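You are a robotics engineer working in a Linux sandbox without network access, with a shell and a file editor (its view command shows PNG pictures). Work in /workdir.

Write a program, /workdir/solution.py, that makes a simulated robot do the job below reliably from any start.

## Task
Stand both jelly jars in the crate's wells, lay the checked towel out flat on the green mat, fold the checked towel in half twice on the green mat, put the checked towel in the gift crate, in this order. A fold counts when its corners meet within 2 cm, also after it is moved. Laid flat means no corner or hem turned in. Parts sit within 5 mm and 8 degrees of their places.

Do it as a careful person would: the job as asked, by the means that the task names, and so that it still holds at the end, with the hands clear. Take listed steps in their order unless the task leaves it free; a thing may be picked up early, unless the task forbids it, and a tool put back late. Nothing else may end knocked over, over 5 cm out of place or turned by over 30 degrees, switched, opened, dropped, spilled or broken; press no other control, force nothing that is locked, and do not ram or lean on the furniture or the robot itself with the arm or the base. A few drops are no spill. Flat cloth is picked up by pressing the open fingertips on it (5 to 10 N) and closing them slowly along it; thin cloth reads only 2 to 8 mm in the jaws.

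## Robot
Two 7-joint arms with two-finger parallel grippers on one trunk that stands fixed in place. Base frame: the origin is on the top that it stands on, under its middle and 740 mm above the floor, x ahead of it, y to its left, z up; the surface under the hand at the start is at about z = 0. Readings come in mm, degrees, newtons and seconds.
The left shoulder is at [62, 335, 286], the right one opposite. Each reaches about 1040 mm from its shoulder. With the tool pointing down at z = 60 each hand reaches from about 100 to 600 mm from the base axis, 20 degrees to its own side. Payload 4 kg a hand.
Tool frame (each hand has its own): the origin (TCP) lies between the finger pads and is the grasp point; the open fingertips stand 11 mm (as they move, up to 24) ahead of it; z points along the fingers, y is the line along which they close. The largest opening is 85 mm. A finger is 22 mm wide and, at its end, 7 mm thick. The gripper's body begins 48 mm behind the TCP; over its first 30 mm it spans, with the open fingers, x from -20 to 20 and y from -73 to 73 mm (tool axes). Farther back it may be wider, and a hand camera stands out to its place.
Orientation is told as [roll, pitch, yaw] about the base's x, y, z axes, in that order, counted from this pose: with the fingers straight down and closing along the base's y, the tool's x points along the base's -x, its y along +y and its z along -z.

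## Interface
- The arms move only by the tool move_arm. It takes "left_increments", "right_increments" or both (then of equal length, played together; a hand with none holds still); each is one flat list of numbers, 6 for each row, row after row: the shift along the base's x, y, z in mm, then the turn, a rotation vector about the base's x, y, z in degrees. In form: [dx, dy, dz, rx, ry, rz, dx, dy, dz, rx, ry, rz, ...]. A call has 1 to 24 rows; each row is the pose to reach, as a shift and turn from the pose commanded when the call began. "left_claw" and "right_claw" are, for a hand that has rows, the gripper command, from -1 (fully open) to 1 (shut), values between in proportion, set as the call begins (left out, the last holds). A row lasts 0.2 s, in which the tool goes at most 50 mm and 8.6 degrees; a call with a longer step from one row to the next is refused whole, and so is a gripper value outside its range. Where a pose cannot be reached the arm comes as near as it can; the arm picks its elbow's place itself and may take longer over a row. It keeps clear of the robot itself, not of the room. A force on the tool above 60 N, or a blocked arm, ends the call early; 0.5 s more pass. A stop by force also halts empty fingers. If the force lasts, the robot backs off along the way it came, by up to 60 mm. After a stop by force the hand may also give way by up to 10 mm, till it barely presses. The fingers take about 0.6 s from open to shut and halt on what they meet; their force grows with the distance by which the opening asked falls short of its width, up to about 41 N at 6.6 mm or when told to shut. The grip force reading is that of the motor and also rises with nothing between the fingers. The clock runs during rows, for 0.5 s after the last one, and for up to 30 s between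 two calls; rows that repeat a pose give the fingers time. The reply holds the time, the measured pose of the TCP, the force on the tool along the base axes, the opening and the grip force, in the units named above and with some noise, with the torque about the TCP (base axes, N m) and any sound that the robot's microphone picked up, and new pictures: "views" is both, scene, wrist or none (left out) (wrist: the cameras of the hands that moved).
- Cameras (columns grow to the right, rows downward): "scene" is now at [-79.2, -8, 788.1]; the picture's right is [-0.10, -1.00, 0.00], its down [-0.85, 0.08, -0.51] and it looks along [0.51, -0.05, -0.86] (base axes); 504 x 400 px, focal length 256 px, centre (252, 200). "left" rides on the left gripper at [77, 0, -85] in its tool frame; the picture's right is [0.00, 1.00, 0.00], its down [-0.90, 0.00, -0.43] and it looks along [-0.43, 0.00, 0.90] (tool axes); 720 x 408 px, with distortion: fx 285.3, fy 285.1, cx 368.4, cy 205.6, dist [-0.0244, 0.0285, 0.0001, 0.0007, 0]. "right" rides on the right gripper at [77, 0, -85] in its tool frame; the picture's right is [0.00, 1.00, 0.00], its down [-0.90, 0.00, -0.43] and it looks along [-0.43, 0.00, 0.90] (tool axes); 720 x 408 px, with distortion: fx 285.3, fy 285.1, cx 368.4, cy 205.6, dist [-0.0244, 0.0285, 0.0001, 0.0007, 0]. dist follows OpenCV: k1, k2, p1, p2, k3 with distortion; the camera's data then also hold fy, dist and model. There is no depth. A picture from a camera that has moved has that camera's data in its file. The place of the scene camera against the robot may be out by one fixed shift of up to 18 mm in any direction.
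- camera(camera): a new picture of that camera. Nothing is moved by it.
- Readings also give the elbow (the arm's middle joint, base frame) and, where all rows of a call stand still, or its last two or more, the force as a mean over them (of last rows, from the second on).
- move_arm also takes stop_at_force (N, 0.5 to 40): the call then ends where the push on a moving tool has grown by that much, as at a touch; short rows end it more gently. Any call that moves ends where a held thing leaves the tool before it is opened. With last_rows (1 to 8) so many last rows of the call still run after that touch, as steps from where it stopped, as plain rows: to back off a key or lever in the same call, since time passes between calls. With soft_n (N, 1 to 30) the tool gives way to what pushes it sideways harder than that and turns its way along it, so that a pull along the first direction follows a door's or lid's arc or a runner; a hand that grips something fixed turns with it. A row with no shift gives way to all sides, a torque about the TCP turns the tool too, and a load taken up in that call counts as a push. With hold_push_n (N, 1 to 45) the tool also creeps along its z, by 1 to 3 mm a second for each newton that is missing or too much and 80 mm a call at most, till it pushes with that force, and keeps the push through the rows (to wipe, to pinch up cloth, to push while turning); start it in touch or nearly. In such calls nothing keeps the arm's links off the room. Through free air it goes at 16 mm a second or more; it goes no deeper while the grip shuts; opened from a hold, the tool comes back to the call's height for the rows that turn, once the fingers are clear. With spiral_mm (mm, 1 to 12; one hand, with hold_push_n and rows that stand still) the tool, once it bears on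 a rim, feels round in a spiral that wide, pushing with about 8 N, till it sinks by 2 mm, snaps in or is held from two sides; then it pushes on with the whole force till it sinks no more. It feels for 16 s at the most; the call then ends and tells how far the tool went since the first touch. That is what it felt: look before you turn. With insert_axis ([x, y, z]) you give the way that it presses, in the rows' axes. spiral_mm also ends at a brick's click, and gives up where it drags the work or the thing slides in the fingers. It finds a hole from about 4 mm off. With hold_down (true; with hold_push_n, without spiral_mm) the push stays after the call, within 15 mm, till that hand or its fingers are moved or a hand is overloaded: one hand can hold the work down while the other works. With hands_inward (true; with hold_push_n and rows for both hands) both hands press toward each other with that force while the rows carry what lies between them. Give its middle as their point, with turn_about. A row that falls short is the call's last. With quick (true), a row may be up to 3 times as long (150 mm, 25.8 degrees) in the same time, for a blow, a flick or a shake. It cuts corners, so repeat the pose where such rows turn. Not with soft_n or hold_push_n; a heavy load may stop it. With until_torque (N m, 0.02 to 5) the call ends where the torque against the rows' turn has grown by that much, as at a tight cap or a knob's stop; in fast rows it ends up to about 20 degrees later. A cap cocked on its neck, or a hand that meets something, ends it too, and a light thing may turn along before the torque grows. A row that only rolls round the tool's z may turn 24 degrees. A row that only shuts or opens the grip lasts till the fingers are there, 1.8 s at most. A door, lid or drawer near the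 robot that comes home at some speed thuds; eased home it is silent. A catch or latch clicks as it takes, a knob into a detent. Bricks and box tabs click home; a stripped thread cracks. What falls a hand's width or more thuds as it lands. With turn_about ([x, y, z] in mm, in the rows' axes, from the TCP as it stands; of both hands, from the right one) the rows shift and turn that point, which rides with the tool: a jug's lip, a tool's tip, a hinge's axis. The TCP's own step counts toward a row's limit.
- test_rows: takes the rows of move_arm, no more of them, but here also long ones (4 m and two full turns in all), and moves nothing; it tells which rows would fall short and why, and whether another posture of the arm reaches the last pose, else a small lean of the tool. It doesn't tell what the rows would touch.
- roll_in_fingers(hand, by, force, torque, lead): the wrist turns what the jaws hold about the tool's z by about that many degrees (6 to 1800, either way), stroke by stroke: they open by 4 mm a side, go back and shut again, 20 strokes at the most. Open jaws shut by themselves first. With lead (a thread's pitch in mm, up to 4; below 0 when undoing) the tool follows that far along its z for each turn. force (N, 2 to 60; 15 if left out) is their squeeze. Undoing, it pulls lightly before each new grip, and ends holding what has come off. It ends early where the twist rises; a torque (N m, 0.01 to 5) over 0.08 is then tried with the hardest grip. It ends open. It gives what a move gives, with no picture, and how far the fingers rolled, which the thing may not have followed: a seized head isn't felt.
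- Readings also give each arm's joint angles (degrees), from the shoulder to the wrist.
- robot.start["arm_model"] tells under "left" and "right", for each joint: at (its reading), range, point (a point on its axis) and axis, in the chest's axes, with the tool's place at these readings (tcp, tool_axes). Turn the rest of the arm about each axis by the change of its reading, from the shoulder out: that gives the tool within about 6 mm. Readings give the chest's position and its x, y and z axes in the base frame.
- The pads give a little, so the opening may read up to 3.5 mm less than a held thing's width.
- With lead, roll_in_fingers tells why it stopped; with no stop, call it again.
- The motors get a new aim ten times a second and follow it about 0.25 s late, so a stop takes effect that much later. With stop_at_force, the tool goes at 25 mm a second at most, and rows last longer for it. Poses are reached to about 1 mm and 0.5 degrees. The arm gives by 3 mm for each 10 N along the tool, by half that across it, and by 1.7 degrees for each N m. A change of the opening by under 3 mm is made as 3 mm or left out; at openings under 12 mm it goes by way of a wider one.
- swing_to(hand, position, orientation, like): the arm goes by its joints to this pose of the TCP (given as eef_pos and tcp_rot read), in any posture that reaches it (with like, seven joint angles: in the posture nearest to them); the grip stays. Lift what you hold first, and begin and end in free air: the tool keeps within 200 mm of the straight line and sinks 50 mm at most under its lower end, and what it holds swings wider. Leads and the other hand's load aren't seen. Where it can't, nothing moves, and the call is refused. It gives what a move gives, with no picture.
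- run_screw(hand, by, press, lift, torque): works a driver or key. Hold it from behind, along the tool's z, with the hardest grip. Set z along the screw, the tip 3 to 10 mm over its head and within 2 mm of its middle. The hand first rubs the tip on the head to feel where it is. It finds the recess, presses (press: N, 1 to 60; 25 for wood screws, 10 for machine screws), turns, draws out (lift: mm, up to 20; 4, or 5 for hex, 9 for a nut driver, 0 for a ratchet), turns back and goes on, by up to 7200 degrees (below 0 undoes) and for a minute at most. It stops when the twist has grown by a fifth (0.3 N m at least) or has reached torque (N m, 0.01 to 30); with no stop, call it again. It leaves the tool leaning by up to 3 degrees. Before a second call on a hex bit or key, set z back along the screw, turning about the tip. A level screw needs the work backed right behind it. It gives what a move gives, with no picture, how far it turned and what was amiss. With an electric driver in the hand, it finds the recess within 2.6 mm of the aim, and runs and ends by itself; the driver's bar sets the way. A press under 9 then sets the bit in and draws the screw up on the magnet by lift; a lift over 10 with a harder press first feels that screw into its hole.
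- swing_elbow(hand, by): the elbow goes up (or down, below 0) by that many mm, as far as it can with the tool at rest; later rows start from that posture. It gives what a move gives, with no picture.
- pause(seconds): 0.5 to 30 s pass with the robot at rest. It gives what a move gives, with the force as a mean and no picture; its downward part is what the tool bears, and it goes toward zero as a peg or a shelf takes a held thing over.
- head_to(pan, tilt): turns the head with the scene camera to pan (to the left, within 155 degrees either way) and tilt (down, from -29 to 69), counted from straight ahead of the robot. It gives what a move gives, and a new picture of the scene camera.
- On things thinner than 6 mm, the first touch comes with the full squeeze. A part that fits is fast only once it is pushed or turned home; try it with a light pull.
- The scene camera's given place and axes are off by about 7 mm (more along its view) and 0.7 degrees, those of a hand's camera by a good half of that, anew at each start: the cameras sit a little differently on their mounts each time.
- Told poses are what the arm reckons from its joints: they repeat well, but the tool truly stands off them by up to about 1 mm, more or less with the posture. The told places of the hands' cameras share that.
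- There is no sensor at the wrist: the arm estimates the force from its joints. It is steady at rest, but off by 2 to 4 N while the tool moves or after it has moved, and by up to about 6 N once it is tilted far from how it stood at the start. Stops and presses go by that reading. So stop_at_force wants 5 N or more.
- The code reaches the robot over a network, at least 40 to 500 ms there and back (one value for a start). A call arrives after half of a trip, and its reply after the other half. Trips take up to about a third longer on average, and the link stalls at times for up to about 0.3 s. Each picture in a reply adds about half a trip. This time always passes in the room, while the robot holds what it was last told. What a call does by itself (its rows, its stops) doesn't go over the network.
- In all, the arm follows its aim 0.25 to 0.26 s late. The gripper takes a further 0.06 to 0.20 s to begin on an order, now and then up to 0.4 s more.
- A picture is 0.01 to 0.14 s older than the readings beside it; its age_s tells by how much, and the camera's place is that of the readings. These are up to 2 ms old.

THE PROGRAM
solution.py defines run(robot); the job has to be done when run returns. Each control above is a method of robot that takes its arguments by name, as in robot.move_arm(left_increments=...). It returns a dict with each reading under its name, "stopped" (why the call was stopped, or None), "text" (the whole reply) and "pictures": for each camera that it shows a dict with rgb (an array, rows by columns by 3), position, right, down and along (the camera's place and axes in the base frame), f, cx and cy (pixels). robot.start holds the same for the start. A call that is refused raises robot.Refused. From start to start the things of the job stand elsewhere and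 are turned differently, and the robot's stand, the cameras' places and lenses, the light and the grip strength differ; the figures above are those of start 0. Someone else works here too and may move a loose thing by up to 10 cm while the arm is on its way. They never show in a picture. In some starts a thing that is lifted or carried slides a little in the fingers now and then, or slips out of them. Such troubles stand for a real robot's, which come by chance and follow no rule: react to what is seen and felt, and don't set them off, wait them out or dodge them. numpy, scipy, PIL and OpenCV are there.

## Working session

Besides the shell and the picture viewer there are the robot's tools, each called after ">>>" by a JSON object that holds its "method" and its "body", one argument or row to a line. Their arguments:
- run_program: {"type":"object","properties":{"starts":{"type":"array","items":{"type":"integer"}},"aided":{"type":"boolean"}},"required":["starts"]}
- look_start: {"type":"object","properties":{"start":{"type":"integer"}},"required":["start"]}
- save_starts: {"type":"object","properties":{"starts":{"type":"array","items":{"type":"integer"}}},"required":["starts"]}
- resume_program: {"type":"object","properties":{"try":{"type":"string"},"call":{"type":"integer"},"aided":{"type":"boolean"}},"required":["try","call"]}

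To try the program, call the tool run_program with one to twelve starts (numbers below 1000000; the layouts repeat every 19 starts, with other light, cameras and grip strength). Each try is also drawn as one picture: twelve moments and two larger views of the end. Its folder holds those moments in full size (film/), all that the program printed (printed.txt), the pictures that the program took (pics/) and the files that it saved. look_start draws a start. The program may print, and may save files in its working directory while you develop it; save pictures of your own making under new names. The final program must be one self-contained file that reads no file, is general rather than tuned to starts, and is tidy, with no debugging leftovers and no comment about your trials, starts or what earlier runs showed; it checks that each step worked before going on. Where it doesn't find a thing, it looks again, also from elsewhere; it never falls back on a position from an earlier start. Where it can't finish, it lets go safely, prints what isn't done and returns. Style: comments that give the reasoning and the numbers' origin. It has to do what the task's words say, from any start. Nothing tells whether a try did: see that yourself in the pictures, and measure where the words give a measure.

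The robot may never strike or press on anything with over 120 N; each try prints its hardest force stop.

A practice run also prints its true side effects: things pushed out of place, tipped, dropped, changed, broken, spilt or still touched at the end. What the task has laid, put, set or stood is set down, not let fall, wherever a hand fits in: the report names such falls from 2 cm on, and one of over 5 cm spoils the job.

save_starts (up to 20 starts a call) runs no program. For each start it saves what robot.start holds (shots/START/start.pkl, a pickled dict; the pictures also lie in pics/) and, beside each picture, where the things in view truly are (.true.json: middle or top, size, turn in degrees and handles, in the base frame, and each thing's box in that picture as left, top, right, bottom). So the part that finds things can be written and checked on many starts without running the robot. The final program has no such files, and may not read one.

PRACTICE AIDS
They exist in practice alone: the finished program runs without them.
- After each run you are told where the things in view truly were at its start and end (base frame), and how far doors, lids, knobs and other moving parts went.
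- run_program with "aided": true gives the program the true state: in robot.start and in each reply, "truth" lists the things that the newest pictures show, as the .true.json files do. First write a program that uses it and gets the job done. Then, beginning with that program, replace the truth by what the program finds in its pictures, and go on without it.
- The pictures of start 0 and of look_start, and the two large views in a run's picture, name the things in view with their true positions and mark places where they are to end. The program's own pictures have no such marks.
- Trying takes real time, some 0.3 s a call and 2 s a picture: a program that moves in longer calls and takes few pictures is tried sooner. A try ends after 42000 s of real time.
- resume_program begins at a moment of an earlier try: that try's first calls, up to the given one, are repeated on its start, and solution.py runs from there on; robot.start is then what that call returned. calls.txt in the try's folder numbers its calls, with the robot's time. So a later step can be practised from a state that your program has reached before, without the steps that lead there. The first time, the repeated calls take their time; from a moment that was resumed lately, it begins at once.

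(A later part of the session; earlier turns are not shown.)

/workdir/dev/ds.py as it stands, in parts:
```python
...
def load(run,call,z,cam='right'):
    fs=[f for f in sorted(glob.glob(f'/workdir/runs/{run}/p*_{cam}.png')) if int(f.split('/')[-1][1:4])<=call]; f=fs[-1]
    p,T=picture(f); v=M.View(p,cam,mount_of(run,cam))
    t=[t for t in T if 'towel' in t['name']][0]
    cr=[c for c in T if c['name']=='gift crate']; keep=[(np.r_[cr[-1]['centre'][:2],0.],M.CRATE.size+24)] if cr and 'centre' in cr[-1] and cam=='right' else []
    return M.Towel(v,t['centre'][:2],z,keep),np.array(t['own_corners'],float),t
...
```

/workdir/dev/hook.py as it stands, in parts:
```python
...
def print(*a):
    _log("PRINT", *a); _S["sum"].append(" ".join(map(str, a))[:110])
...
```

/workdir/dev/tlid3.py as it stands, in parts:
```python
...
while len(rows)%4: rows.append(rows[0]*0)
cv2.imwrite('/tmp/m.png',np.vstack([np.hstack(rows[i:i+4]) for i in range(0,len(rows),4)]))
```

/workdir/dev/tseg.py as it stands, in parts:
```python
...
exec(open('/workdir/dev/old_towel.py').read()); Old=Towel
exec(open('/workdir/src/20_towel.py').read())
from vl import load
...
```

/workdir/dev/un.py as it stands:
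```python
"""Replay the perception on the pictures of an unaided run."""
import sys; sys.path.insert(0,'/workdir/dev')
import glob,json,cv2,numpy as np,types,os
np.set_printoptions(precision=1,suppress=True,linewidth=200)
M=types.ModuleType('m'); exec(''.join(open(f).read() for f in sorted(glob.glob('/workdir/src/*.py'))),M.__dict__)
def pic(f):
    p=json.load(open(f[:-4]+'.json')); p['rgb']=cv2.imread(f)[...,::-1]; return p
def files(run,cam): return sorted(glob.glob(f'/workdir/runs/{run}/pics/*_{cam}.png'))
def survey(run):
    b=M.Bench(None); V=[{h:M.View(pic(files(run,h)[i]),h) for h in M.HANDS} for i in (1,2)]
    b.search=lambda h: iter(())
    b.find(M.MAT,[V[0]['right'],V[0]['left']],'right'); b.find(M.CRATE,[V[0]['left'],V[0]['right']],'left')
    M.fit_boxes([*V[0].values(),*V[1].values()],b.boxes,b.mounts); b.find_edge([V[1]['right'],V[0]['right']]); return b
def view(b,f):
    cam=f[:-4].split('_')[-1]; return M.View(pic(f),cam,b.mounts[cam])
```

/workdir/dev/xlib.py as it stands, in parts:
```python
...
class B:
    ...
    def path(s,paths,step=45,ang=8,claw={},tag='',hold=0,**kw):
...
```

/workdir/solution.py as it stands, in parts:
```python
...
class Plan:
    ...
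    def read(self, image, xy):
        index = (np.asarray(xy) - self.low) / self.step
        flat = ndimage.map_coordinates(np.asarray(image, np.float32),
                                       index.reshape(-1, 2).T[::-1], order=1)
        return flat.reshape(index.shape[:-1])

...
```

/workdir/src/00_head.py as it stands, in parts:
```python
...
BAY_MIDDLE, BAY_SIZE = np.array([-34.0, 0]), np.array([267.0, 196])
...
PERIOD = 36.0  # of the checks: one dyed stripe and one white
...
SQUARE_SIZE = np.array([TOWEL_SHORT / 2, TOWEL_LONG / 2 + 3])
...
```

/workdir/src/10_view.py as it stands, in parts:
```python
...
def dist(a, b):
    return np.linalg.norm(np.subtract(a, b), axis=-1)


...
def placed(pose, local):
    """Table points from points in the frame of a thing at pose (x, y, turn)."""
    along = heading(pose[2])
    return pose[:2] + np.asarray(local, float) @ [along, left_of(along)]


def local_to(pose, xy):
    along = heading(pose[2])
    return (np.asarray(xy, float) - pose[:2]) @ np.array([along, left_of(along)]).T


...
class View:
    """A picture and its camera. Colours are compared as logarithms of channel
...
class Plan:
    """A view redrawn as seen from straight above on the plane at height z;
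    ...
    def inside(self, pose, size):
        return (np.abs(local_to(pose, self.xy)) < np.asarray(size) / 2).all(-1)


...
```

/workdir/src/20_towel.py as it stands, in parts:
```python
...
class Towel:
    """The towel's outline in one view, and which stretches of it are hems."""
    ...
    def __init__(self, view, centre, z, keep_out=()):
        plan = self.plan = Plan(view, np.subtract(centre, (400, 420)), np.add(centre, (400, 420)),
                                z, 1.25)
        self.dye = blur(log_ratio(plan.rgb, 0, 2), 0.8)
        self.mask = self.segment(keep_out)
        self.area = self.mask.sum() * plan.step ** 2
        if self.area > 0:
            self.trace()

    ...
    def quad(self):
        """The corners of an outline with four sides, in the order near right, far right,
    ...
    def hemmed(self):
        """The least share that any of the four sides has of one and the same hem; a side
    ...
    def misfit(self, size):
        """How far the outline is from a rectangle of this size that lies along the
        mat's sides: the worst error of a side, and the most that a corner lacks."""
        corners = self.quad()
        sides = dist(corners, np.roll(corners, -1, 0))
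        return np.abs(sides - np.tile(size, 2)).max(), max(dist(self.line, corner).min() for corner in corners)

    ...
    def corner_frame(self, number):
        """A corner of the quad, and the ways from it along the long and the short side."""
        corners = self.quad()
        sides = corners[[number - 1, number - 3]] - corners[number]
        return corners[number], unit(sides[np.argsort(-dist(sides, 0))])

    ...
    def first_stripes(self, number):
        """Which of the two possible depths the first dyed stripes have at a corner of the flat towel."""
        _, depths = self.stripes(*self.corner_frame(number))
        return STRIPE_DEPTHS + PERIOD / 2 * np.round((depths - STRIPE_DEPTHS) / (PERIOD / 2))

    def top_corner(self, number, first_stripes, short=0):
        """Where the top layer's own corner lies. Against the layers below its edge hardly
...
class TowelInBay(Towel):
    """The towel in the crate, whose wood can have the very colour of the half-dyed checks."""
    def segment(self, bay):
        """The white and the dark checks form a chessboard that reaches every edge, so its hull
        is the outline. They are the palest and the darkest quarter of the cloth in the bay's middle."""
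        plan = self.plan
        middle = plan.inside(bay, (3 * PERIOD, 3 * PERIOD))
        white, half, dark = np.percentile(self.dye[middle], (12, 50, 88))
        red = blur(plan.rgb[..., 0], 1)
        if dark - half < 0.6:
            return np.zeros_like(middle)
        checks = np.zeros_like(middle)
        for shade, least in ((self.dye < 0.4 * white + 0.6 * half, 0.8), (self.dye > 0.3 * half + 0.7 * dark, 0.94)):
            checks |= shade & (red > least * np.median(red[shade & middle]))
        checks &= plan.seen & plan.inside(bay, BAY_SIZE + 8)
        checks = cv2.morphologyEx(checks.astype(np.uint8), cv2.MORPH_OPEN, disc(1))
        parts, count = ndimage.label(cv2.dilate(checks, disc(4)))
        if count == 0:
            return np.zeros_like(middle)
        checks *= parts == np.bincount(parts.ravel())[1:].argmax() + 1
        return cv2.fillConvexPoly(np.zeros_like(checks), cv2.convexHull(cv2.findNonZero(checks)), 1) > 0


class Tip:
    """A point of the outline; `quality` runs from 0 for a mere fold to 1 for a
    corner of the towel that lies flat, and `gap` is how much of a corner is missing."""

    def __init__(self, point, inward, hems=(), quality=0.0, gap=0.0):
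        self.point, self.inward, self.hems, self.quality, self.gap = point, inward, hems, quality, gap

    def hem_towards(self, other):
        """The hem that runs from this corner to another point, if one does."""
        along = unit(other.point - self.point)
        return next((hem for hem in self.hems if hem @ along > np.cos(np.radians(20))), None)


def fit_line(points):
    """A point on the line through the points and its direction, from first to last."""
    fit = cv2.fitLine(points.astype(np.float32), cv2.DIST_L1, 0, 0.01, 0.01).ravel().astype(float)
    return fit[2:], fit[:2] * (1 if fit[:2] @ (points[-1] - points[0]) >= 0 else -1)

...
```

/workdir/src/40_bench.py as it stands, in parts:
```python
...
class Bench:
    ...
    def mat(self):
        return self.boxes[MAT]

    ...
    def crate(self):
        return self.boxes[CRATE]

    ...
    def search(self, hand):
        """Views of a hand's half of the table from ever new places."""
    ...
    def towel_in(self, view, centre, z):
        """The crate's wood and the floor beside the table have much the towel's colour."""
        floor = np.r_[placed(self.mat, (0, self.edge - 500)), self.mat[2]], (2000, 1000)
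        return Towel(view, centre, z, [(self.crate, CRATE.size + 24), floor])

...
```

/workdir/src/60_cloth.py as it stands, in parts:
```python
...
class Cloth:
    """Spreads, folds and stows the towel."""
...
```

```bash
cd /workdir; cat > /tmp/r.py <<'E'
import sys; sys.path.insert(0,'/workdir/dev')
from un import *
from multiprocessing import Pool
cv2.setNumThreads(1)
def f(run):
    b=survey(run); c=M.Cloth(b); out=[run]; fs=files(run,'right'); ims=[]
    # walk back to the last flat picture
    seq=[]
    for fn in fs[::-1]:
        v=view(b,fn); n=fn.split('/')[-1][:3]
        lc=M.local_to(b.crate,v.place[:2])
        if abs(lc[1])<15 and abs(v.place[2]-315)<12: seq.append((n,'bay',v)); continue
        if abs(v.place[1]-(b.mat[1]-160))<90 and v.place[2]<400 and abs(v.told_axes[0][0])>.95 and abs(v.place[0]-420)<6: continue
        t=b.towel_in(v,b.mat[:2]+(50,0),8.)
        if t.area<15000 or t.cut.any(): continue
        a=t.area/436/297
        if a>.9: t=b.towel_in(v,b.mat[:2]+(50,0),3.); fsr=[t.first_stripes(k) for k in range(4)]; seq.append((n,'flat',t)); break
        seq.append((n,'strip' if a>.38 else 'sq',v))
    for n,kind,v in seq[::-1]:
        if kind=='flat':
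            out.append(f'  {n} flat sides {v.misfit((297,436))[0]:.0f} corners {[round(M.dist(v.line,q).min()) for q in v.quad()]} hem {v.hemmed():.2f}')
            P=M.Plan(M.View(pic(f'/workdir/runs/{run}/pics/{n}_right.png'),'right',b.mounts['right']),b.mat[:2]-(200,290),b.mat[:2]+(220,290),3.,1.5); cv2.imwrite(f'/tmp/flat_{run}.png',P.rgb[...,::-1]); continue
        if kind=='strip':
            t=b.towel_in(v,b.mat[:2]+(50,0),6.); o=t.quad()[2]; top=t.top_corner(2,fsr[2]); out.append(f'  {n} strip outer {o} T1-outer {top-o}')
        elif kind=='sq':
            t=b.towel_in(v,b.mat[:2]+(50,0),10.); o,w=t.corner_frame(2); short=max(0,2*(np.ptp(t.line@w[0])-M.SQUARE_SIZE[1])); top=t.top_corner(2,fsr[0],short); out.append(f'  {n} sq    outer {o} top-outer {top-o} width {np.ptp(t.line@w[1]):.0f}')
        else:
            bay=np.r_[M.placed(b.crate,M.BAY_MIDDLE),b.crate[2]]; t=M.TowelInBay(v,bay[:2],13,bay); o,w=t.corner_frame(3); short=max(0,2*(np.ptp(t.line@w[0])-M.SQUARE_SIZE[1])); top=t.top_corner(3,fsr[0],short)
            d=top-o; out.append(f'  {n} bay   outer {o} top-outer(mat axes) {np.array([d[1],-d[0]])} top {top} notch {M.dist(t.line,o).min():.0f} width {np.ptp(t.line@w[1]):.0f}')
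            P=M.Plan(v,bay[:2]-(150,115),bay[:2]+(130,115),13,.6); cv2.imwrite(f'/tmp/bay_{run}_{n}.png',P.rgb[...,::-1])
    return '\n'.join(out)
with Pool(2) as p:
    for o in p.imap(f,[os.path.basename(d) for d in sorted(glob.glob('/workdir/runs/103_*'))]): print(o)
E
time python3 /tmp/r.py; ls runs | grep -E "^0(7[2-9]|8|9)" | tr '\n' ' ' | cut -c1-1500
```

```text
103_start323
  576 flat sides 7 corners [5, 3, 4, 10] hem 1.00
  597 strip outer [ 443.4 -105.4] T1-outer [ 2.8 -0.2]
  615 sq    outer [ 447.5 -106.3] top-outer [-4.9 -2.8] width 155
  630 sq    outer [ 434.8 -334. ] top-outer [-18.1  -4.6] width 154
  638 sq    outer [ 433.8 -333.7] top-outer [  0.2 -12.5] width 156
  645 sq    outer [ 432.1 -334.1] top-outer [-0.  -6.5] width 158
  667 bay   outer [160.8 243.9] top-outer(mat axes) [ -0.1 -18. ] top [178.8 243.8] notch 12 width 157
  672 bay   outer [154.3 240.8] top-outer(mat axes) [  0.4 -15.1] top [169.4 241.2] notch 10 width 154
  677 bay   outer [146.5 239.1] top-outer(mat axes) [ -1.5 -12.2] top [158.7 237.6] notch 10 width 162
  682 bay   outer [147.1 239.1] top-outer(mat axes) [-3.1 -3.9] top [151. 236.] notch 4 width 150
103_start325
  122 flat sides 5 corners [3, 4, 4, 9] hem 1.00
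  145 strip outer [ 447.8 -104.6] T1-outer [-0.1 -1.7]
  165 sq    outer [ 446. -103.] top-outer [  4.5 -10.4] width 151
  181 sq    outer [ 446.5 -325.2] top-outer [ -5.4 -13.4] width 153
  189 sq    outer [ 446.5 -323.6] top-outer [-3.2 -5.1] width 150
  213 bay   outer [159.1 257.2] top-outer(mat axes) [-8.6 -7. ] top [166.1 248.5] notch 9 width 152
  218 bay   outer [159.5 249.8] top-outer(mat axes) [ 2.4 -4.5] top [164.1 252.2] notch 3 width 145
103_start326
  148 flat sides 10 corners [3, 3, 1, 2] hem 1.00
  172 strip outer [ 446.6 -109.3] T1-outer [1.8 0.7]
  192 sq    outer [ 449.7 -109.8] top-outer [ 1.5 -1.2] width 160
  208 sq    outer [ 442.5 -329.3] top-outer [  1.2 -14.8] width 148
  217 sq    outer [ 440.5 -329.3] top-outer [-0.9 -5.1] width 151
  240 bay   outer [166.5 253.8] top-outer(mat axes) [2.  0.7] top [165.8 255.8] notch 4 width 149
103_start328
  142 flat sides 9 corners [3, 3, 2, 5] hem 1.00
  164 strip outer [ 444.7 -106.1] T1-outer [ 2.  -3.4]
  184 sq    outer [ 448.1 -102.5] top-outer [-1.9 -6. ] width 153
  200 sq    outer [ 450.6 -334.5] top-outer [ -2.9 -15.3] width 153
  208 sq    outer [ 449.6 -334.4] top-outer [-1.4 -6.5] width 152
  232 bay   outer [172.7 258.5] top-outer(mat axes) [-0.1  1.3] top [171.3 258.4] notch 3 width 148
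103_start329
  124 flat sides 4 corners [2, 5, 2, 5] hem 1.00
  149 strip outer [ 453.7 -109.9] T1-outer [-1.  -1.2]
  169 sq    outer [ 456.3 -107.8] top-outer [ -1.2 -11.7] width 152
  186 sq    outer [ 444.5 -331.9] top-outer [-27.    0.7] width 151
  195 sq    outer [ 443.6 -331.4] top-outer [  1.6 -20.7] width 153
  203 sq    outer [ 441.5 -324. ] top-outer [  1.6 -19.3] width 150
  210 sq    outer [ 442.5 -323.8] top-outer [ -0.8 -12.2] width 151
  234 bay   outer [160.4 249.8] top-outer(mat axes) [  1.6 -11.4] top [171.8 251.4] notch 3 width 148
  239 bay   outer [158.1 248.7] top-outer(mat axes) [-1.3 -8.4] top [166.5 247.4] notch 3 width 148
103_start330
  298 flat sides 9 corners [3, 2, 4, 3] hem 1.00
  321 strip outer [ 445.2 -156.6] T1-outer [ 4.1 -2.6]
  340 sq    outer [ 448.6 -154.8] top-outer [ 0.3 -2.6] width 157
  356 sq    outer [ 436.2 -374.7] top-outer [ -2.3 -13.9] width 153
  365 sq    outer [ 436.1 -374.1] top-outer [-2.4 -1.4] width 151
  387 bay   outer [156.5 196.9] top-outer(mat axes) [-0.6 -1.8] top [158.3 196.4] notch 8 width 147
103_start332
  243 flat sides 5 corners [4, 3, 0, 3] hem 1.00
  266 strip outer [ 445.2 -106.5] T1-outer [ 2.1 -1.8]
  285 sq    outer [ 447.5 -103.6] top-outer [ 0.9 -5.5] width 155
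  300 sq    outer [ 444.8 -334.1] top-outer [-0.5 -8.3] width 148
  324 bay   outer [167.  243.3] top-outer(mat axes) [  7.3 -20. ] top [187.  250.5] notch 8 width 148
  329 bay   outer [150.5 253.3] top-outer(mat axes) [-11.3 -16.2] top [166.7 242. ] notch 3 width 152
  335 bay   outer [142.8 261.8] top-outer(mat axes) [-11.5 -12.9] top [155.7 250.2] notch 6 width 157
  340 bay   outer [144.2 254.3] top-outer(mat axes) [ 6.7 -2.4] top [146.6 261. ] notch 3 width 148
103_start334
  324 flat sides 5 corners [5, 4, 7, 4] hem 1.00
  345 strip outer [ 398.6 -155. ] T1-outer [-0.7 -1.1]
  364 sq    outer [ 399.7 -154.7] top-outer [ 1.4 -5.4] width 153
  379 sq    outer [ 398.6 -378.3] top-outer [ -3.4 -15.4] width 148
  386 sq    outer [ 398.9 -378.8] top-outer [-1.9 -2.6] width 147
  408 bay   outer [115.4 213.5] top-outer(mat axes) [-10.2  -0.9] top [116.3 203.3] notch 12 width 153
  413 bay   outer [119.  220.2] top-outer(mat axes) [-6.9 -0.5] top [119.6 213.3] notch 9 width 152
103_start335
  140 flat sides 7 corners [2, 2, 4, 2] hem 1.00
  164 strip outer [ 447.5 -113.3] T1-outer [-1. -3.]
  184 sq    outer [ 451.8 -108.1] top-outer [-14.9  -4.1] width 155
  192 sq    outer [ 455.3 -109.5] top-outer [-9.1 -4.2] width 158
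  209 sq    outer [ 445.6 -323.5] top-outer [-9.  -4.7] width 155
  217 sq    outer [ 445.8 -323.5] top-outer [-2.7 -5.2] width 155
  241 bay   outer [164.4 252.4] top-outer(mat axes) [ 0.8 -2.6] top [167.  253.2] notch 11 width 148
103_start337
  137 flat sides 3 corners [2, 3, 4, 5] hem 1.00
  161 strip outer [ 398.3 -156.5] T1-outer [-0.7 -3.1]
  181 sq    outer [ 396.6 -153.8] top-outer [ 0.3 -9.9] width 150
  198 sq    outer [ 396.1 -373.6] top-outer [ -6.9 -15.5] width 155
  206 sq    outer [ 395.9 -369.8] top-outer [ -4.4 -10.5] width 151
  230 bay   outer [111.2 211.7] top-outer(mat axes) [ -1.9 -12.4] top [123.6 209.8] notch 4 width 154
  235 bay   outer [104.8 210.7] top-outer(mat axes) [-1.3 -9.2] top [114.  209.4] notch 3 width 152
103_start338
  611 flat sides 4 corners [7, 4, 5, 3] hem 1.00
  631 strip outer [ 446.1 -104.1] T1-outer [-0.4 -1.4]
  650 sq    outer [ 448.4 -100.8] top-outer [ 0.4 -7.7] width 156
  664 sq    outer [ 434.4 -332.4] top-outer [ -1.1 -16. ] width 150
  671 sq    outer [ 433.4 -332.6] top-outer [-1.9 -2.7] width 148
  693 bay   outer [172.5 252.4] top-outer(mat axes) [ 0.2 -0.1] top [172.6 252.7] notch 6 width 147
103_start340
  332 flat sides 3 corners [4, 3, 1, 4] hem 1.00
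  353 strip outer [ 445.5 -105.1] T1-outer [ 0.6 -0.3]
  372 sq    outer [ 446.9 -105.7] top-outer [-4.  -3.9] width 152
  387 sq    outer [ 455.9 -328.8] top-outer [  2.1 -19.7] width 152
  396 sq    outer [ 451.3 -327. ] top-outer [-0.4 -6.2] width 150
  418 bay   outer [163.  250.2] top-outer(mat axes) [ 3.1 -1.1] top [164.  253.3] notch 6 width 144
072_start209 072_start210 072_start212 072_start213 072_start215 072_start217 072_start218 072_start219 072_start220 072_start221 072_start223 072_start225 073_start7 074_start7 075_start7 076_start7 077_start7 078_start7 079_start7 080_start7 081_start7 082_start7 083_start7 084_start7 085_start7 086_start228 086_start229 086_start230 086_start231 086_start232 086_start235 086_start236 086_start238 086_start239 086_start241 086_start242 086_start243 087_start247 087_start248 087_start251 087_start252 087_start253 087_start255 087_start256 087_start258 087_start259 087_start261 087_start263 087_start264 088_start248 089_start248 090_start248 091_start248 092_start248 093_start248 094_start248 095_start248 096_start268 096_start269 096_start273 096_start274 096_start276 096_start277 096_start278 096_start279 096_start280 096_start281 096_start283 096_start284 097_start0 097_start1 097_start10 097_start11 097_start14 097_start16 097_start2 097_start3 097_start4 097_start5 097_start7 097_start8 098_start281 099_start10 099_start11 099_start14 099_start285 099_start287 099_start290 099_start292 099_start294 099_start295 099_start301 099_start5 099_start8 [ WARN:0@5.306] global loadsave.cpp:1063 imwrite_ Unsupported depth image for selected encoder is fallbacked to CV_8U.
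[ WARN:0@5.939] global loadsave.cpp:1063 imwrite_ Unsupported depth image for selected encoder is fallbacked to CV_8U.

real	0m42.156s
user	1m18.145s
sys	0m2.257s
```

```bash
cd /workdir; cat > /tmp/b.py <<'E'
import sys; sys.path.insert(0,'/workdir/dev')
from un import *
import pickle
C={323:[[150,238,12],[140,232,12],[146,246,11],[150,247,10]],325:[[161,250,11],[168,253,12],[174,267,6],[166,257,10]],326:[[163,258,6],[157,253,8],[159,255,8],[167,253,12]],
328:[[173,264,6],[169,257,10],[165,261,12],[171,257,14]],329:[[159,247,11],[168,248,14],[169,258,6],[161,252,6]],330:[[156,197,15],[161,193,21],[161,207,6],[157,199,9]],
332:[[149,271,12],[149,259,14],[139,275,11],[136,268,21]],334:[[124,222,9],[119,214,13],[118,215,15],[121,211,16]],335:[[163,253,11],[161,257,10],[161,244,7],[165,247,6]],
337:[[105,211,10],[114,210,13],[114,218,6],[109,214,9]],338:[[175,268,7],[173,258,17],[165,250,13],[175,253,14]],340:[[160,254,8],[165,252,6],[165,252,15],[159,256,10]]}
L={323:682,325:218,326:240,328:232,329:239,330:387,332:340,334:413,335:241,337:235,338:693,340:418}
try: V=pickle.load(open('/tmp/bayv.pkl','rb'))
except Exception:
    V={}
    for k in C:
        b=survey(f'103_start{k}'); V[k]=(b.crate,b.mounts['right'],b.mat)
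    pickle.dump(V,open('/tmp/bayv.pkl','wb'))
ims=[]
for k,(crate,mount,mat) in V.items():
    v=M.View(pic(f'/workdir/runs/103_start{k}/pics/{L[k]}_right.png'),'right',mount)
    bay=np.r_[M.placed(crate,M.BAY_MIDDLE),crate[2]]; t=M.TowelInBay(v,bay[:2],13,bay)
    P=M.Plan(v,bay[:2]-(145,105),bay[:2]+(135,105),13,.62); im=P.rgb[...,::-1].astype(np.uint8).copy()
    px=lambda p: tuple(int(round(x)) for x in (np.array(p)[:2]-P.low)/P.step)
    for p in t.line[::3]: cv2.circle(im,px(p),1,(255,0,0),-1)
    for c in C[k]: cv2.circle(im,px(c),3,(0,0,0),-1)
    im=np.ascontiguousarray(im[::-1]); cv2.putText(im,str(k),(380,20),0,.7,(255,0,0),2); ims.append(im[:338,:450])
cv2.imwrite('/tmp/m.png',np.vstack([np.hstack(ims[i:i+4]) for i in range(0,12,4)]))
E
python3 /tmp/b.py
```

```text
(no output)
```

View /tmp/m.png

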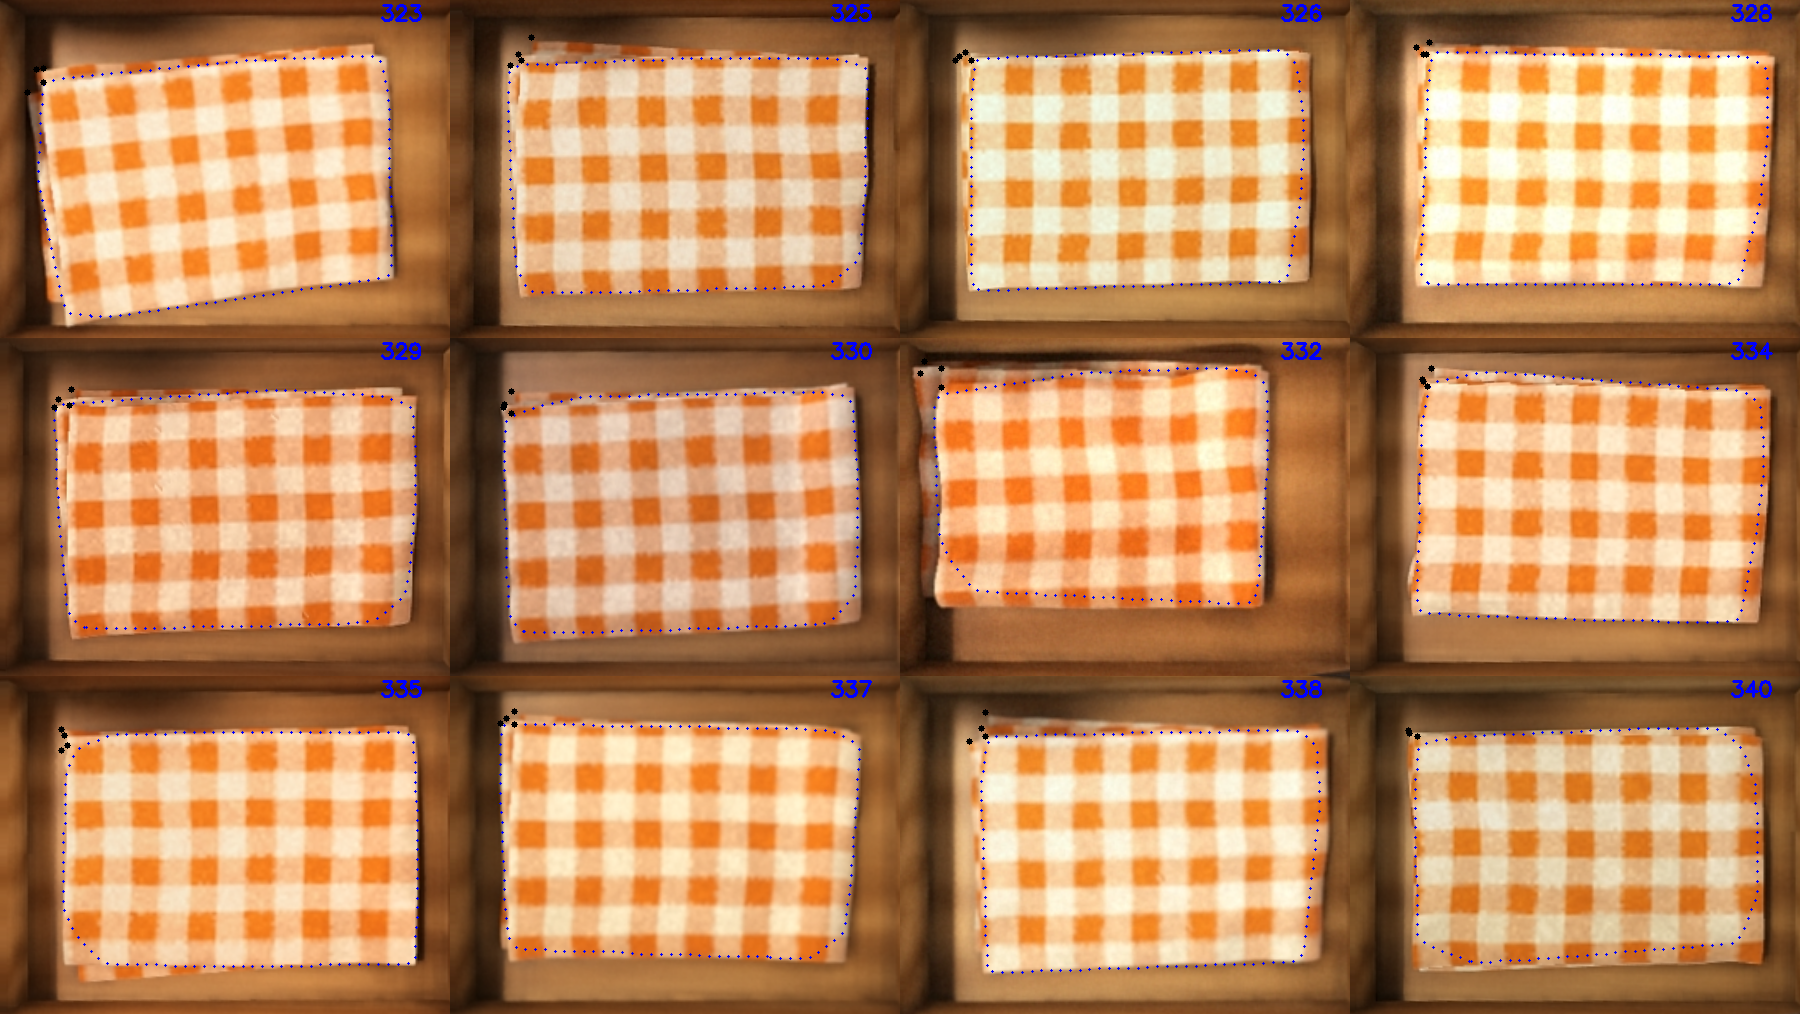

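```bash
cd /workdir; cat > /tmp/s.py <<'E'
import re,glob,numpy as np
np.set_printoptions(precision=0,suppress=True,linewidth=220)
R={k:[] for k in ('strip','sq0','sq1','edge0','edge1','bay0','bay1')}
for d in sorted(glob.glob('/workdir/runs/08[67]_*')+glob.glob('/workdir/runs/09[67]_*')):
    order=None; S={}
    def flush():
        if 'bay0' in S:
            print(d[-12:],*[f"{k}:{S[k][:,0]}" for k in ('strip','sq1','edge1','bay0','bay1') if k in S], 'len',S['bay0'][:,1],S['bay1'][:,1])
            for k in S: R[k].append(S[k])
    for l in open(d+'/log.txt'):
        m=re.search(r'open ([\d.]+) top \S+ own (\[\[.*?\]\])',l)
        if not m or not l.startswith('TOWEL'): continue
        o=float(m[1]); c=np.array(eval(m[2]),float); D=np.linalg.norm(c[:,None]-c,axis=-1)
        if o>.93 and D.max()>500:
            flush(); S={}
            mid=c.mean(0); q=lambda sx,sy:int(np.argmax((c[:,0]-mid[0])*sx+(c[:,1]-mid[1])*sy))
            order=[q(-1,1),q(1,1),q(1,-1),q(-1,-1)]; y0=mid[1]; continue
        if order is None: continue
        c=c[order]
        if D.max()>300:
            if np.linalg.norm(c[0]-c[1])<30 and 'strip' not in S: S['strip']=np.array([c[0]-c[1],[0,0,0],[0,0,0],c[3]-c[2]])[:,:2]
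            continue
        if D.max()>60 or 'strip' not in S: continue
        rel=(c-c.mean(0))[:,:2]
        if c[:,1].mean()>y0+300: k='bay'; rel=np.c_[rel[:,1],-rel[:,0]]
        elif c[:,1].mean()>y0: k='sq'
        else: k='edge'
        S.setdefault(k+'0',rel); S[k+'1']=rel
    flush()
np.set_printoptions(precision=1)
for k,v in R.items():
    v=np.array(v); print(k,len(v),'side',v[:,:,0].mean(0),'sd',v[:,:,0].std(0),'len',v[:,:,1].mean(0),'sd',v[:,:,1].std(0))
E
python3 /tmp/s.py
```

```text
096_start268 strip:[-4.  0.  0. -3.] sq1:[-0.  4. -2. -2.] edge1:[ 0.  4. -5.  0.] bay0:[ 3.  3. -1. -4.] bay1:[ 2.  4. -2. -4.] len [-0. -0.  3. -2.] [-0. -0.  2. -2.]
096_start269 strip:[-5.  0.  0. -5.] sq1:[-2.  2.  2. -2.] edge1:[-1.  4. -1. -3.] bay0:[ 3.  2. -0. -4.] bay1:[ 3.  2. -0. -4.] len [-3.  1.  5. -2.] [-3.  1.  5. -2.]
096_start273 strip:[-3.  0.  0. -4.] sq1:[-3.  0.  0.  2.] edge1:[-6. -2.  4.  2.] bay0:[-2. -2.  2.  2.] bay1:[-2. -2.  2.  2.] len [-2.  1.  4. -4.] [-2.  1.  4. -4.]
096_start274 strip:[-4.  0.  0. -5.] sq1:[-4.  1.  5. -2.] edge1:[ 0.  4. -2. -2.] bay0:[ 2. 10. -8. -4.] bay1:[ 2. 10. -8. -4.] len [  8.  -3.   8. -14.] [  8.  -3.   8. -14.]
096_start276 strip:[-2.  0.  0. -2.] sq1:[-2.  0.  0.  0.] edge1:[ 0.  3. -2. -2.] bay0:[  8.  10.  -8. -10.] bay1:[ 6.  8. -8. -4.] len [ 1. -5.  5. -0.] [ 1. -5.  5. -0.]
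096_start277 strip:[-3.  0.  0. -6.] sq1:[-2.  2.  2. -2.] edge1:[-2.  2.  0. -1.] bay0:[ 5. -1. -6.  3.] bay1:[ 5. -1. -6.  3.] len [ -2.   6.   6. -10.] [ -2.   6.   6. -10.]
096_start280 strip:[-3.  0.  0. -5.] sq1:[ 0.  3. -2. -1.] edge1:[ 0.  4. -4. -0.] bay0:[-3. -5.  0.  7.] bay1:[-2. -3.  1.  3.] len [  5.   4.   4. -13.] [ 2.  1.  1. -4.]
096_start281 strip:[-2.  0.  0. -4.] sq1:[-2. -0.  2.  2.] edge1:[ 0.  4. -4. -0.] bay0:[-2.  4. -4.  2.] bay1:[-0.  4. -4. -0.] len [  8.   1.   5. -15.] [ 6. -1.  3. -7.]
096_start283 strip:[-4.  0.  0. -7.] sq1:[-3.  1.  3. -1.] edge1:[-4.  0.  2.  0.] bay0:[ 2. -8.  4.  1.] bay1:[ 2. -8.  4.  1.] len [-4.  2.  4. -2.] [-4.  2.  4. -2.]
strip 9 side [-3.3  0.   0.  -4.6] sd [0.9 0.  0.  1.4] len [2. 0. 0. 3.] sd [2.5 0.  0.  3.7]
sq0 9 side [-2.1  1.4  0.7  0. ] sd [1.2 1.2 1.6 1.3] len [ 2.3 -0.1  3.3 -5.5] sd [2.5 1.2 1.6 3.2]
sq1 9 side [-2.1  1.4  1.2 -0.5] sd [1.2 1.3 2.1 1.4] len [ 1.3 -1.   3.1 -3.4] sd [2.  1.6 1.6 2.7]
edge0 9 side [-1.   2.8 -1.4 -0.4] sd [2.2 2.1 3.2 2.9] len [  4.9   2.8   6.3 -14.1] sd [3.2 2.3 1.7 6.5]
edge1 9 side [-1.1  2.8 -1.1 -0.6] sd [2.  1.9 2.9 1.5] len [ 1.5 -0.5  3.9 -4.9] sd [1.8 1.5 1.8 2.2]
bay0 9 side [ 1.8  1.4 -2.3 -0.9] sd [3.3 5.7 4.1 4.9] len [ 1.2  0.9  4.9 -7. ] sd [4.5 3.3 1.6 5.5]
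bay1 9 side [ 1.8  1.4 -2.2 -1. ] sd [2.5 5.1 4.2 3.2] len [ 0.6  0.3  4.2 -5.1] sd [3.9 3.1 2.1 4.2]
```

```bash
cd /workdir; diff <(sed -n '/def fold_lengthwise/,/def feel_edge/p' runs/096_start268/solution.py) <(sed -n '/def fold_lengthwise/,/def feel_edge/p' src/65_fold.py) | head -30; sed -i 's/^ims=\[\]$/if __name__!="__main__": raise SystemExit\nims=[]/' /tmp/b.py; cat > /tmp/c.py <<'E'
src=open('/tmp/b.py').read().split('if __name__')[0]; exec(src)
np.set_printoptions(precision=0,linewidth=220,suppress=True)
for k,(crate,mount,mat) in V.items():
    v=M.View(pic(f'/workdir/runs/103_start{k}/pics/{L[k]}_right.png'),'right',mount)
    bay=np.r_[M.placed(crate,M.BAY_MIDDLE),crate[2]]; t=M.TowelInBay(v,bay[:2],13,bay)
    for num,which in ((3,0),(3,1),(0,0)):
        o,w=t.corner_frame(num); along,inw=w[which],w[1-which]
        run=np.arange(10,82,1.5); outs=np.arange(-4,25,1.)
        s=t.plan.read(t.dye,o+run[None,:,None]*along-outs[:,None,None]*inw)
        s=np.minimum(s,2.2); s=s-s.mean(1,keepdims=True); A=np.abs(s@np.exp(2j*np.pi*run/36))*2/len(run)
        true=(-(np.array(C[k])[:,:2]-o)@inw).max() if num==3 else np.nan
        print(k,num,'side' if which==0 else 'end ','true %5.1f'%true,(A*100).round().astype(int))
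E
python3 /tmp/c.py
```

```text
8c8,9
<         points = {hand: point + V["aside1"] * heading(mat[2]) for hand, point in points.items()}
---
>         # The half that ends on top has the longer way round the crease.
>         points = {hand: point + 3 * heading(mat[2]) for hand, point in points.items()}
13,14c14,16
<         ends, drawn = (level_pair({hand: placed(mat, middle + (19 - TOWEL_SHORT / 4, SIDE[hand] * half)) for hand in HANDS},
<                                   14, {"left": mat[2] + 90, "right": mat[2] - 270}) for middle in (STRIP, self.strip))
---
>         spots = {hand: (19 - TOWEL_SHORT / 4, SIDE[hand] * half) for hand in HANDS}
>         ends, drawn = (level_pair({hand: placed(mat, middle + spots[hand]) for hand in HANDS}, 14,
>                                   {"left": mat[2] + 90, "right": mat[2] - 270}) for middle in (STRIP, self.strip))
323 3 side true   7.5 [18 15 11  6 13 30 49 65 71 66 53 34 17  8  5  4  4  4  4  5  4  4  4  4  4  4  4  4  4]
323 3 end  true   7.6 [28 22 18 15 18 24 26 24 20 18 19 20 15 10  9  6  1  3  4  5  6  7  8  9  9  9  9 10 10]
323 0 side true   nan [19 19 18 15 11  6  3  3  5  8  8  7  4  3  6  7  6  3  2  5  8 10 10  7  6 10 14 15 14]
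325 3 side true  16.6 [40 51 59 60 50 31 10  8 19 28 36 44 50 53 51 45 34 23 13  5  2  2  2  2  1  1  2  2  2]
325 3 end  true  -1.5 [11 11 11 10  8  4  2  1  1  1  1  0  1  1  2  3  3  4  4  3  3  3  4  4  3  2  1  1  3]
325 0 side true   nan [74 73 71 66 58 45 28 13  4  1  1  1  1  1  1  1  1  1  1  0  1  1  1  1  2  6  7  5  2]
326 3 side true   4.2 [26 22 20 17 12  4  3  3  3  3  3  2  2  2  2  3  3  2  3  3  3  3  2  2  1  1  1  1  1]
326 3 end  true   9.5 [23 29 37 43 38 14 16 38 48 44 27 14  6  3  2  2  3  3  3  4  4  4  4  4  3  3  3  4  4]
326 0 side true   nan [17 17 16 14  9  4  2  1  1  1  1  1  1  1  1  1  1  1  1  1  1  1  1  2  5  6  3  1  0]
328 3 side true   5.5 [24 22 23 29 41 51 52 42 27 12  3  2  3  3  2  2  1  1  2  3  2  2  2  1  0  1  1  2  2]
328 3 end  true   7.7 [20 23 29 34 31 19 22 38 44 33 18  7  1  1  2  2  3  3  3  3  3  4  4  4  5  5  5  4  3]
328 0 side true   nan [19 18 17 16 14 10  6  4  2  2  2  1  1  1  1  1  1  1  1  1  0  0  1  1  1  1  1  0  1]
329 3 side true   8.6 [65 60 46 30 18 13  9 12 21 35 45 43 30 15  5  2  2  2  1  1  1  1  1  1  1  1  1  1  0]
329 3 end  true  -0.9 [20 21 19 15 10  6  3  1  1  1  1  2  2  2  3  3  3  3  3  3  3  3  2  1  0  2  3  3  4]
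329 0 side true   nan [76 75 73 72 69 64 55 43 29 15  7  2  1  1  1  1  1  1  1  1  1  1  1  1  3  6  4  2  1]
330 3 side true   9.9 [63 62 51 34 13  7 21 34 46 48 39 26 14  7  4  3  3  3  3  3  3  3  3  3  3  2  2  2  2]
330 3 end  true   0.5 [28 22 16 10  4  0  1  1  2  2  2  2  3  3  3  3  3  3  3  2  2  1  1  2  3  4  5  7  7]
330 0 side true   nan [72 72 71 70 68 65 59 50 38 24 12  4  1  1  1  1  1  1  1  2  2  1  2  4  6  5  3  2  1]
332 3 side true  21.0 [23 26 30 37 47 57 64 66 61 56 54 50 43 34 27 24 23 21 17 17 23 23 18 14 11  7  3  2  3]
332 3 end  true   7.0 [28 23 20 19 20 21 22 23 25 29 36 43 47 44 36 25 15 10  9  9 10  9  9  9  9  9  8  8  9]
332 0 side true   nan [30 35 42 49 55 60 64 64 61 56 49 41 30 19 10  4  2  2  3  3  3  3  3  3  3  3  3  3  3]
334 3 side true   2.0 [27 23 23 22 19 15 10  4  1  3  4  4  3  3  3  2  2  6  6  6  2  0  1  1  2  3  4  2  3]
334 3 end  true   0.7 [24 31 40 45 41 26 13  5  1  0  1  1  1  1  1  1  1  0  2  3  5  6  6  6  6  5  6  5  5]
334 0 side true   nan [17 17 16 13  9  6  4  3  3  3  2  2  2  2  2  1  1  1  1  0  0  0  0  0  0  0  0  1  1]
335 3 side true   4.5 [28 23 20 20 23 28 30 25 14  5  1  1  2  2  2  2  2  1  1  1  1  1  1  1  2  2  1  1  1]
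335 3 end  true   3.5 [25 19 13  6  2  3  3  2  2  2  3  3  4  5  5  5  5  5  5  5  5  5  5  5  5  5  6  7  6]
335 0 side true   nan [19 19 19 18 17 18 28 48 62 67 65 57 45 32 21 12  5  2  0  0  1  1  1  1  1  1  2  3  2]
337 3 side true   7.0 [57 58 50 35 17  6 15 23 21 14  7  3  2  3  3  3  3  3  3  3  3  3  2  2  1  1  1  1  1]
337 3 end  true  -0.2 [12 15 18 19 18 16 11  6  3  2  2  2  2  2  2  2  2  3  3  3  3  1  1  2  3  3  4  4  5]
337 0 side true   nan [74 74 73 71 68 63 55 43 30 17  8  3  2  2  2  2  2  1  1  1  1  1  0  0  0  1  0  0  1]
338 3 side true  15.5 [21 20 18 13  2 19 39 51 52 45 36 29 22 15 11  7  3  1  2  3  3  3  2  1  0  1  1  1  1]
338 3 end  true   7.5 [22 26 30 32 28 17  9 24 36 39 32 19 10  5  3  2  2  2  2  2  2  1  1  2  3  4  4  4  4]
338 0 side true   nan [17 16 15 14 11  7  4  2  1  1  1  1  1  1  1  1  1  1  1  1  1  1  2  3  5  3  3  2  1]
340 3 side true   5.8 [62 73 75 70 60 45 31 20  9  5  3  3  2  2  2  2  2  2  2  2  1  1  1  1  1  1  1  1  1]
340 3 end  true   3.8 [30 36 42 42 34 16  3 13 13  8  4  2  2  2  3  4  5  6  5  5  5  5  4  4  4  4  4  4  3]
340 0 side true   nan [76 75 74 72 69 61 47 28 10  6 11 10  4  1  1  1  1  1  1  1  1  1  1  1  1  1  1  3  6]
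```

```bash
cd /workdir; python3 - <<'E'
p='src/20_towel.py'; s=open(p).read()
s=s.replace('''        plan = self.plan
        middle = plan.inside(bay, (3 * PERIOD, 3 * PERIOD))
''','''        plan = self.plan
        self.floor = plan.inside(bay, BAY_SIZE + 8)
        middle = plan.inside(bay, (3 * PERIOD, 3 * PERIOD))
''')
s=s.replace("checks &= plan.seen & plan.inside(bay, BAY_SIZE + 8)","checks &= plan.seen & self.floor")
s=s.replace('''cv2.convexHull(cv2.findNonZero(checks)), 1) > 0
''','''cv2.convexHull(cv2.findNonZero(checks)), 1) > 0

    def corner_frame(self, number):
        """Lower layers that stand out lie in the shade of the walls, where only the rhythm of
        their checks shows. It is followed outward from both sides till it fails for 5 mm."""
        corner, ways = super().corner_frame(number)
        run, out = np.arange(10, 10 + 2 * PERIOD, 1.5), np.arange(30.0)
        # Such a layer is a wedge that is widest at the corner, so that end counts most.
        weight = np.linspace(1.5, 0.5, len(run))
        beyond = []
        for along, inward in (ways[::-1], ways):
            points = corner + run[:, None] * along - out[:, None, None] * inward
            dye = np.minimum(self.plan.read(self.dye, points), 2.2)
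            dye = weight * (dye - np.average(dye, 1, weight)[:, None])
            # White beside half-dyed checks swings by 0.2 at least, the grain of wood by 0.1 at most.
            swing = np.abs(dye @ np.exp(2j * np.pi * run / PERIOD)) * 2 / len(run)
            cloth = (swing > 0.12) & (self.plan.read(self.floor, points).min(1) > 0.5)
            beyond.append(np.convolve(cloth, np.ones(5))[4:].tolist().__add__([0]).index(0))
        return corner - beyond @ ways, ways
''')
s=s.replace("np.convolve(cloth, np.ones(5))[4:].tolist().__add__([0]).index(0)","next(mm for mm in range(len(out) + 1) if not cloth[mm:mm + 5].any())")
open(p,'w').write(s)
E
cat > /tmp/c.py <<'E'
src=open('/tmp/b.py').read().split('if __name__')[0]; exec(src)
np.set_printoptions(precision=1,linewidth=220,suppress=True)
E=[]
def show(tag,v,crate,c):
    bay=np.r_[M.placed(crate,M.BAY_MIDDLE),crate[2]]; t=M.TowelInBay(v,bay[:2],13,bay)
    if t.area<20000: return
    o0,w=M.Towel.corner_frame(t,3); o,_=t.corner_frame(3); r,_=t.corner_frame(0)
    c=np.array(c,float); rel=(c[:,:2]-o)@w.T; E.append(rel.min(0))
    print(tag,'ext',(o0-o)@w.T,'err(len,side)',rel.min(0),'inner',rel.max(0),'width %.0f'%((r-o)@w[1]),'spread %.1f'%M.dist(c[:,None],c).max())
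for k,(crate,mount,mat) in V.items():
    show(k,M.View(pic(f'/workdir/runs/103_start{k}/pics/{L[k]}_right.png'),'right',mount),crate,C[k])
for d in sorted(glob.glob('/workdir/runs/096_*')+glob.glob('/workdir/runs/087_*')):
    for f in sorted(glob.glob(d+'/p*_right.json')):
        J=json.load(open(f)); T={t['name']+('T' if 'top' in t else ''):t for t in J['truth'] or []}
        if 'gift crate' not in T or 'checked towel' not in T: continue
        cr=T['gift crate']; crate=np.r_[cr['centre'][:2],cr['yaw']-90]; p=J['cam']
        if abs(p['position'][2]-315)>12 or abs(M.local_to(crate,p['position'][:2])[1])>15: continue
        p['rgb']=cv2.imread(f[:-5]+'.png')[...,::-1]
        show(d[-3:]+f.split('/')[-1][:4],M.View(p,'right'),crate,T['checked towel']['own_corners'])
E=np.array(E); print(np.median(E,0),E.std(0))
E
python3 /tmp/c.py
```

```text
323 ext [9.4 9.4] err(len,side) [1.7 1.8] inner [12.8 15.6] width 160 spread 18.1
325 ext [ 0.3 15. ] err(len,side) [ 1.8 -1.6] inner [15.1 14.8] width 160 spread 22.0
326 ext [ 8.  -0.2] err(len,side) [-1.5 -4.4] inner [8.5 0.6] width 144 spread 10.8
328 ext [6.9 5.8] err(len,side) [-0.8  0.4] inner [7.1 7.5] width 151 spread 10.8
329 ext [ 0.5 10. ] err(len,side) [1.4 1.4] inner [11.5 11.7] width 155 spread 15.7
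330 ext [-0.2  9. ] err(len,side) [-0.7 -0.9] inner [ 4.7 13.1] width 156 spread 20.5
332 ext [12.3 20.5] err(len,side) [ 5.2 -0.4] inner [18.4 16. ] width 150 spread 19.1
334 ext [3.1 2.1] err(len,side) [2.3 0.1] inner [ 7.9 11.2] width 152 spread 13.4
335 ext [-0.2  5. ] err(len,side) [-3.7  0.5] inner [ 0.3 13.5] width 157 spread 13.3
337 ext [2.4 6.1] err(len,side) [ 2.6 -0.9] inner [11.6  7.1] width 152 spread 12.1
338 ext [ 8.1 11.1] err(len,side) [ 0.6 -4.4] inner [11.  13.3] width 157 spread 21.4
340 ext [4.9 3.9] err(len,side) [ 1.2 -1.9] inner [7.  2.2] width 148 spread 9.0
268p173 ext [-0.6  7. ] err(len,side) [ 0.8 -6.3] inner [5.7 0.6] width 145 spread 10.1
268p178 ext [-0.2  3. ] err(len,side) [ 0.5 -5.1] inner [4.3 2.8] width 146 spread 10.1
269p232 ext [-0.  4.] err(len,side) [-4.6 -6.6] inner [3.5 0.3] width 146 spread 12.2
273p292 ext [6.9 4.8] err(len,side) [6.4 4.9] inner [14.4  8.9] width 151 spread 12.8
274p291 ext [0. 0.] err(len,side) [2.5 0.5] inner [24.8 16.9] width 165 spread 24.4
274p295 ext [0. 0.] err(len,side) [2.7 0.8] inner [25.  17.2] width 165 spread 24.4
276p269 ext [0. 9.] err(len,side) [ 0.4 -3.7] inner [11.3 16. ] width 163 spread 24.4
276p274 ext [0.1 1. ] err(len,side) [ 1.8 -1.8] inner [10.9 14.2] width 161 spread 19.8
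277p224 ext [4.  0.4] err(len,side) [5.4 8.9] inner [22.8 18.5] width 159 spread 19.3
277p228 ext [4.  0.4] err(len,side) [5.9 8.8] inner [23.4 18.3] width 159 spread 19.3
280p188 ext [0. 1.] err(len,side) [4.5 2.6] inner [23.5 12. ] width 160 spread 22.5
280p193 ext [0. 1.] err(len,side) [4.6 1.9] inner [11.3  7.1] width 152 spread 10.5
281p180 ext [3.1 3.1] err(len,side) [2.1 0.8] inner [25.3  8.4] width 155 spread 24.7
281p185 ext [4.2 4.2] err(len,side) [2.8 0.4] inner [15.7  7.8] width 157 spread 15.3
283p182 ext [5.3 6.4] err(len,side) [1.2 2.3] inner [ 8.2 14.1] width 152 spread 12.1
[1.8 0.4] [2.6 3.7]
```

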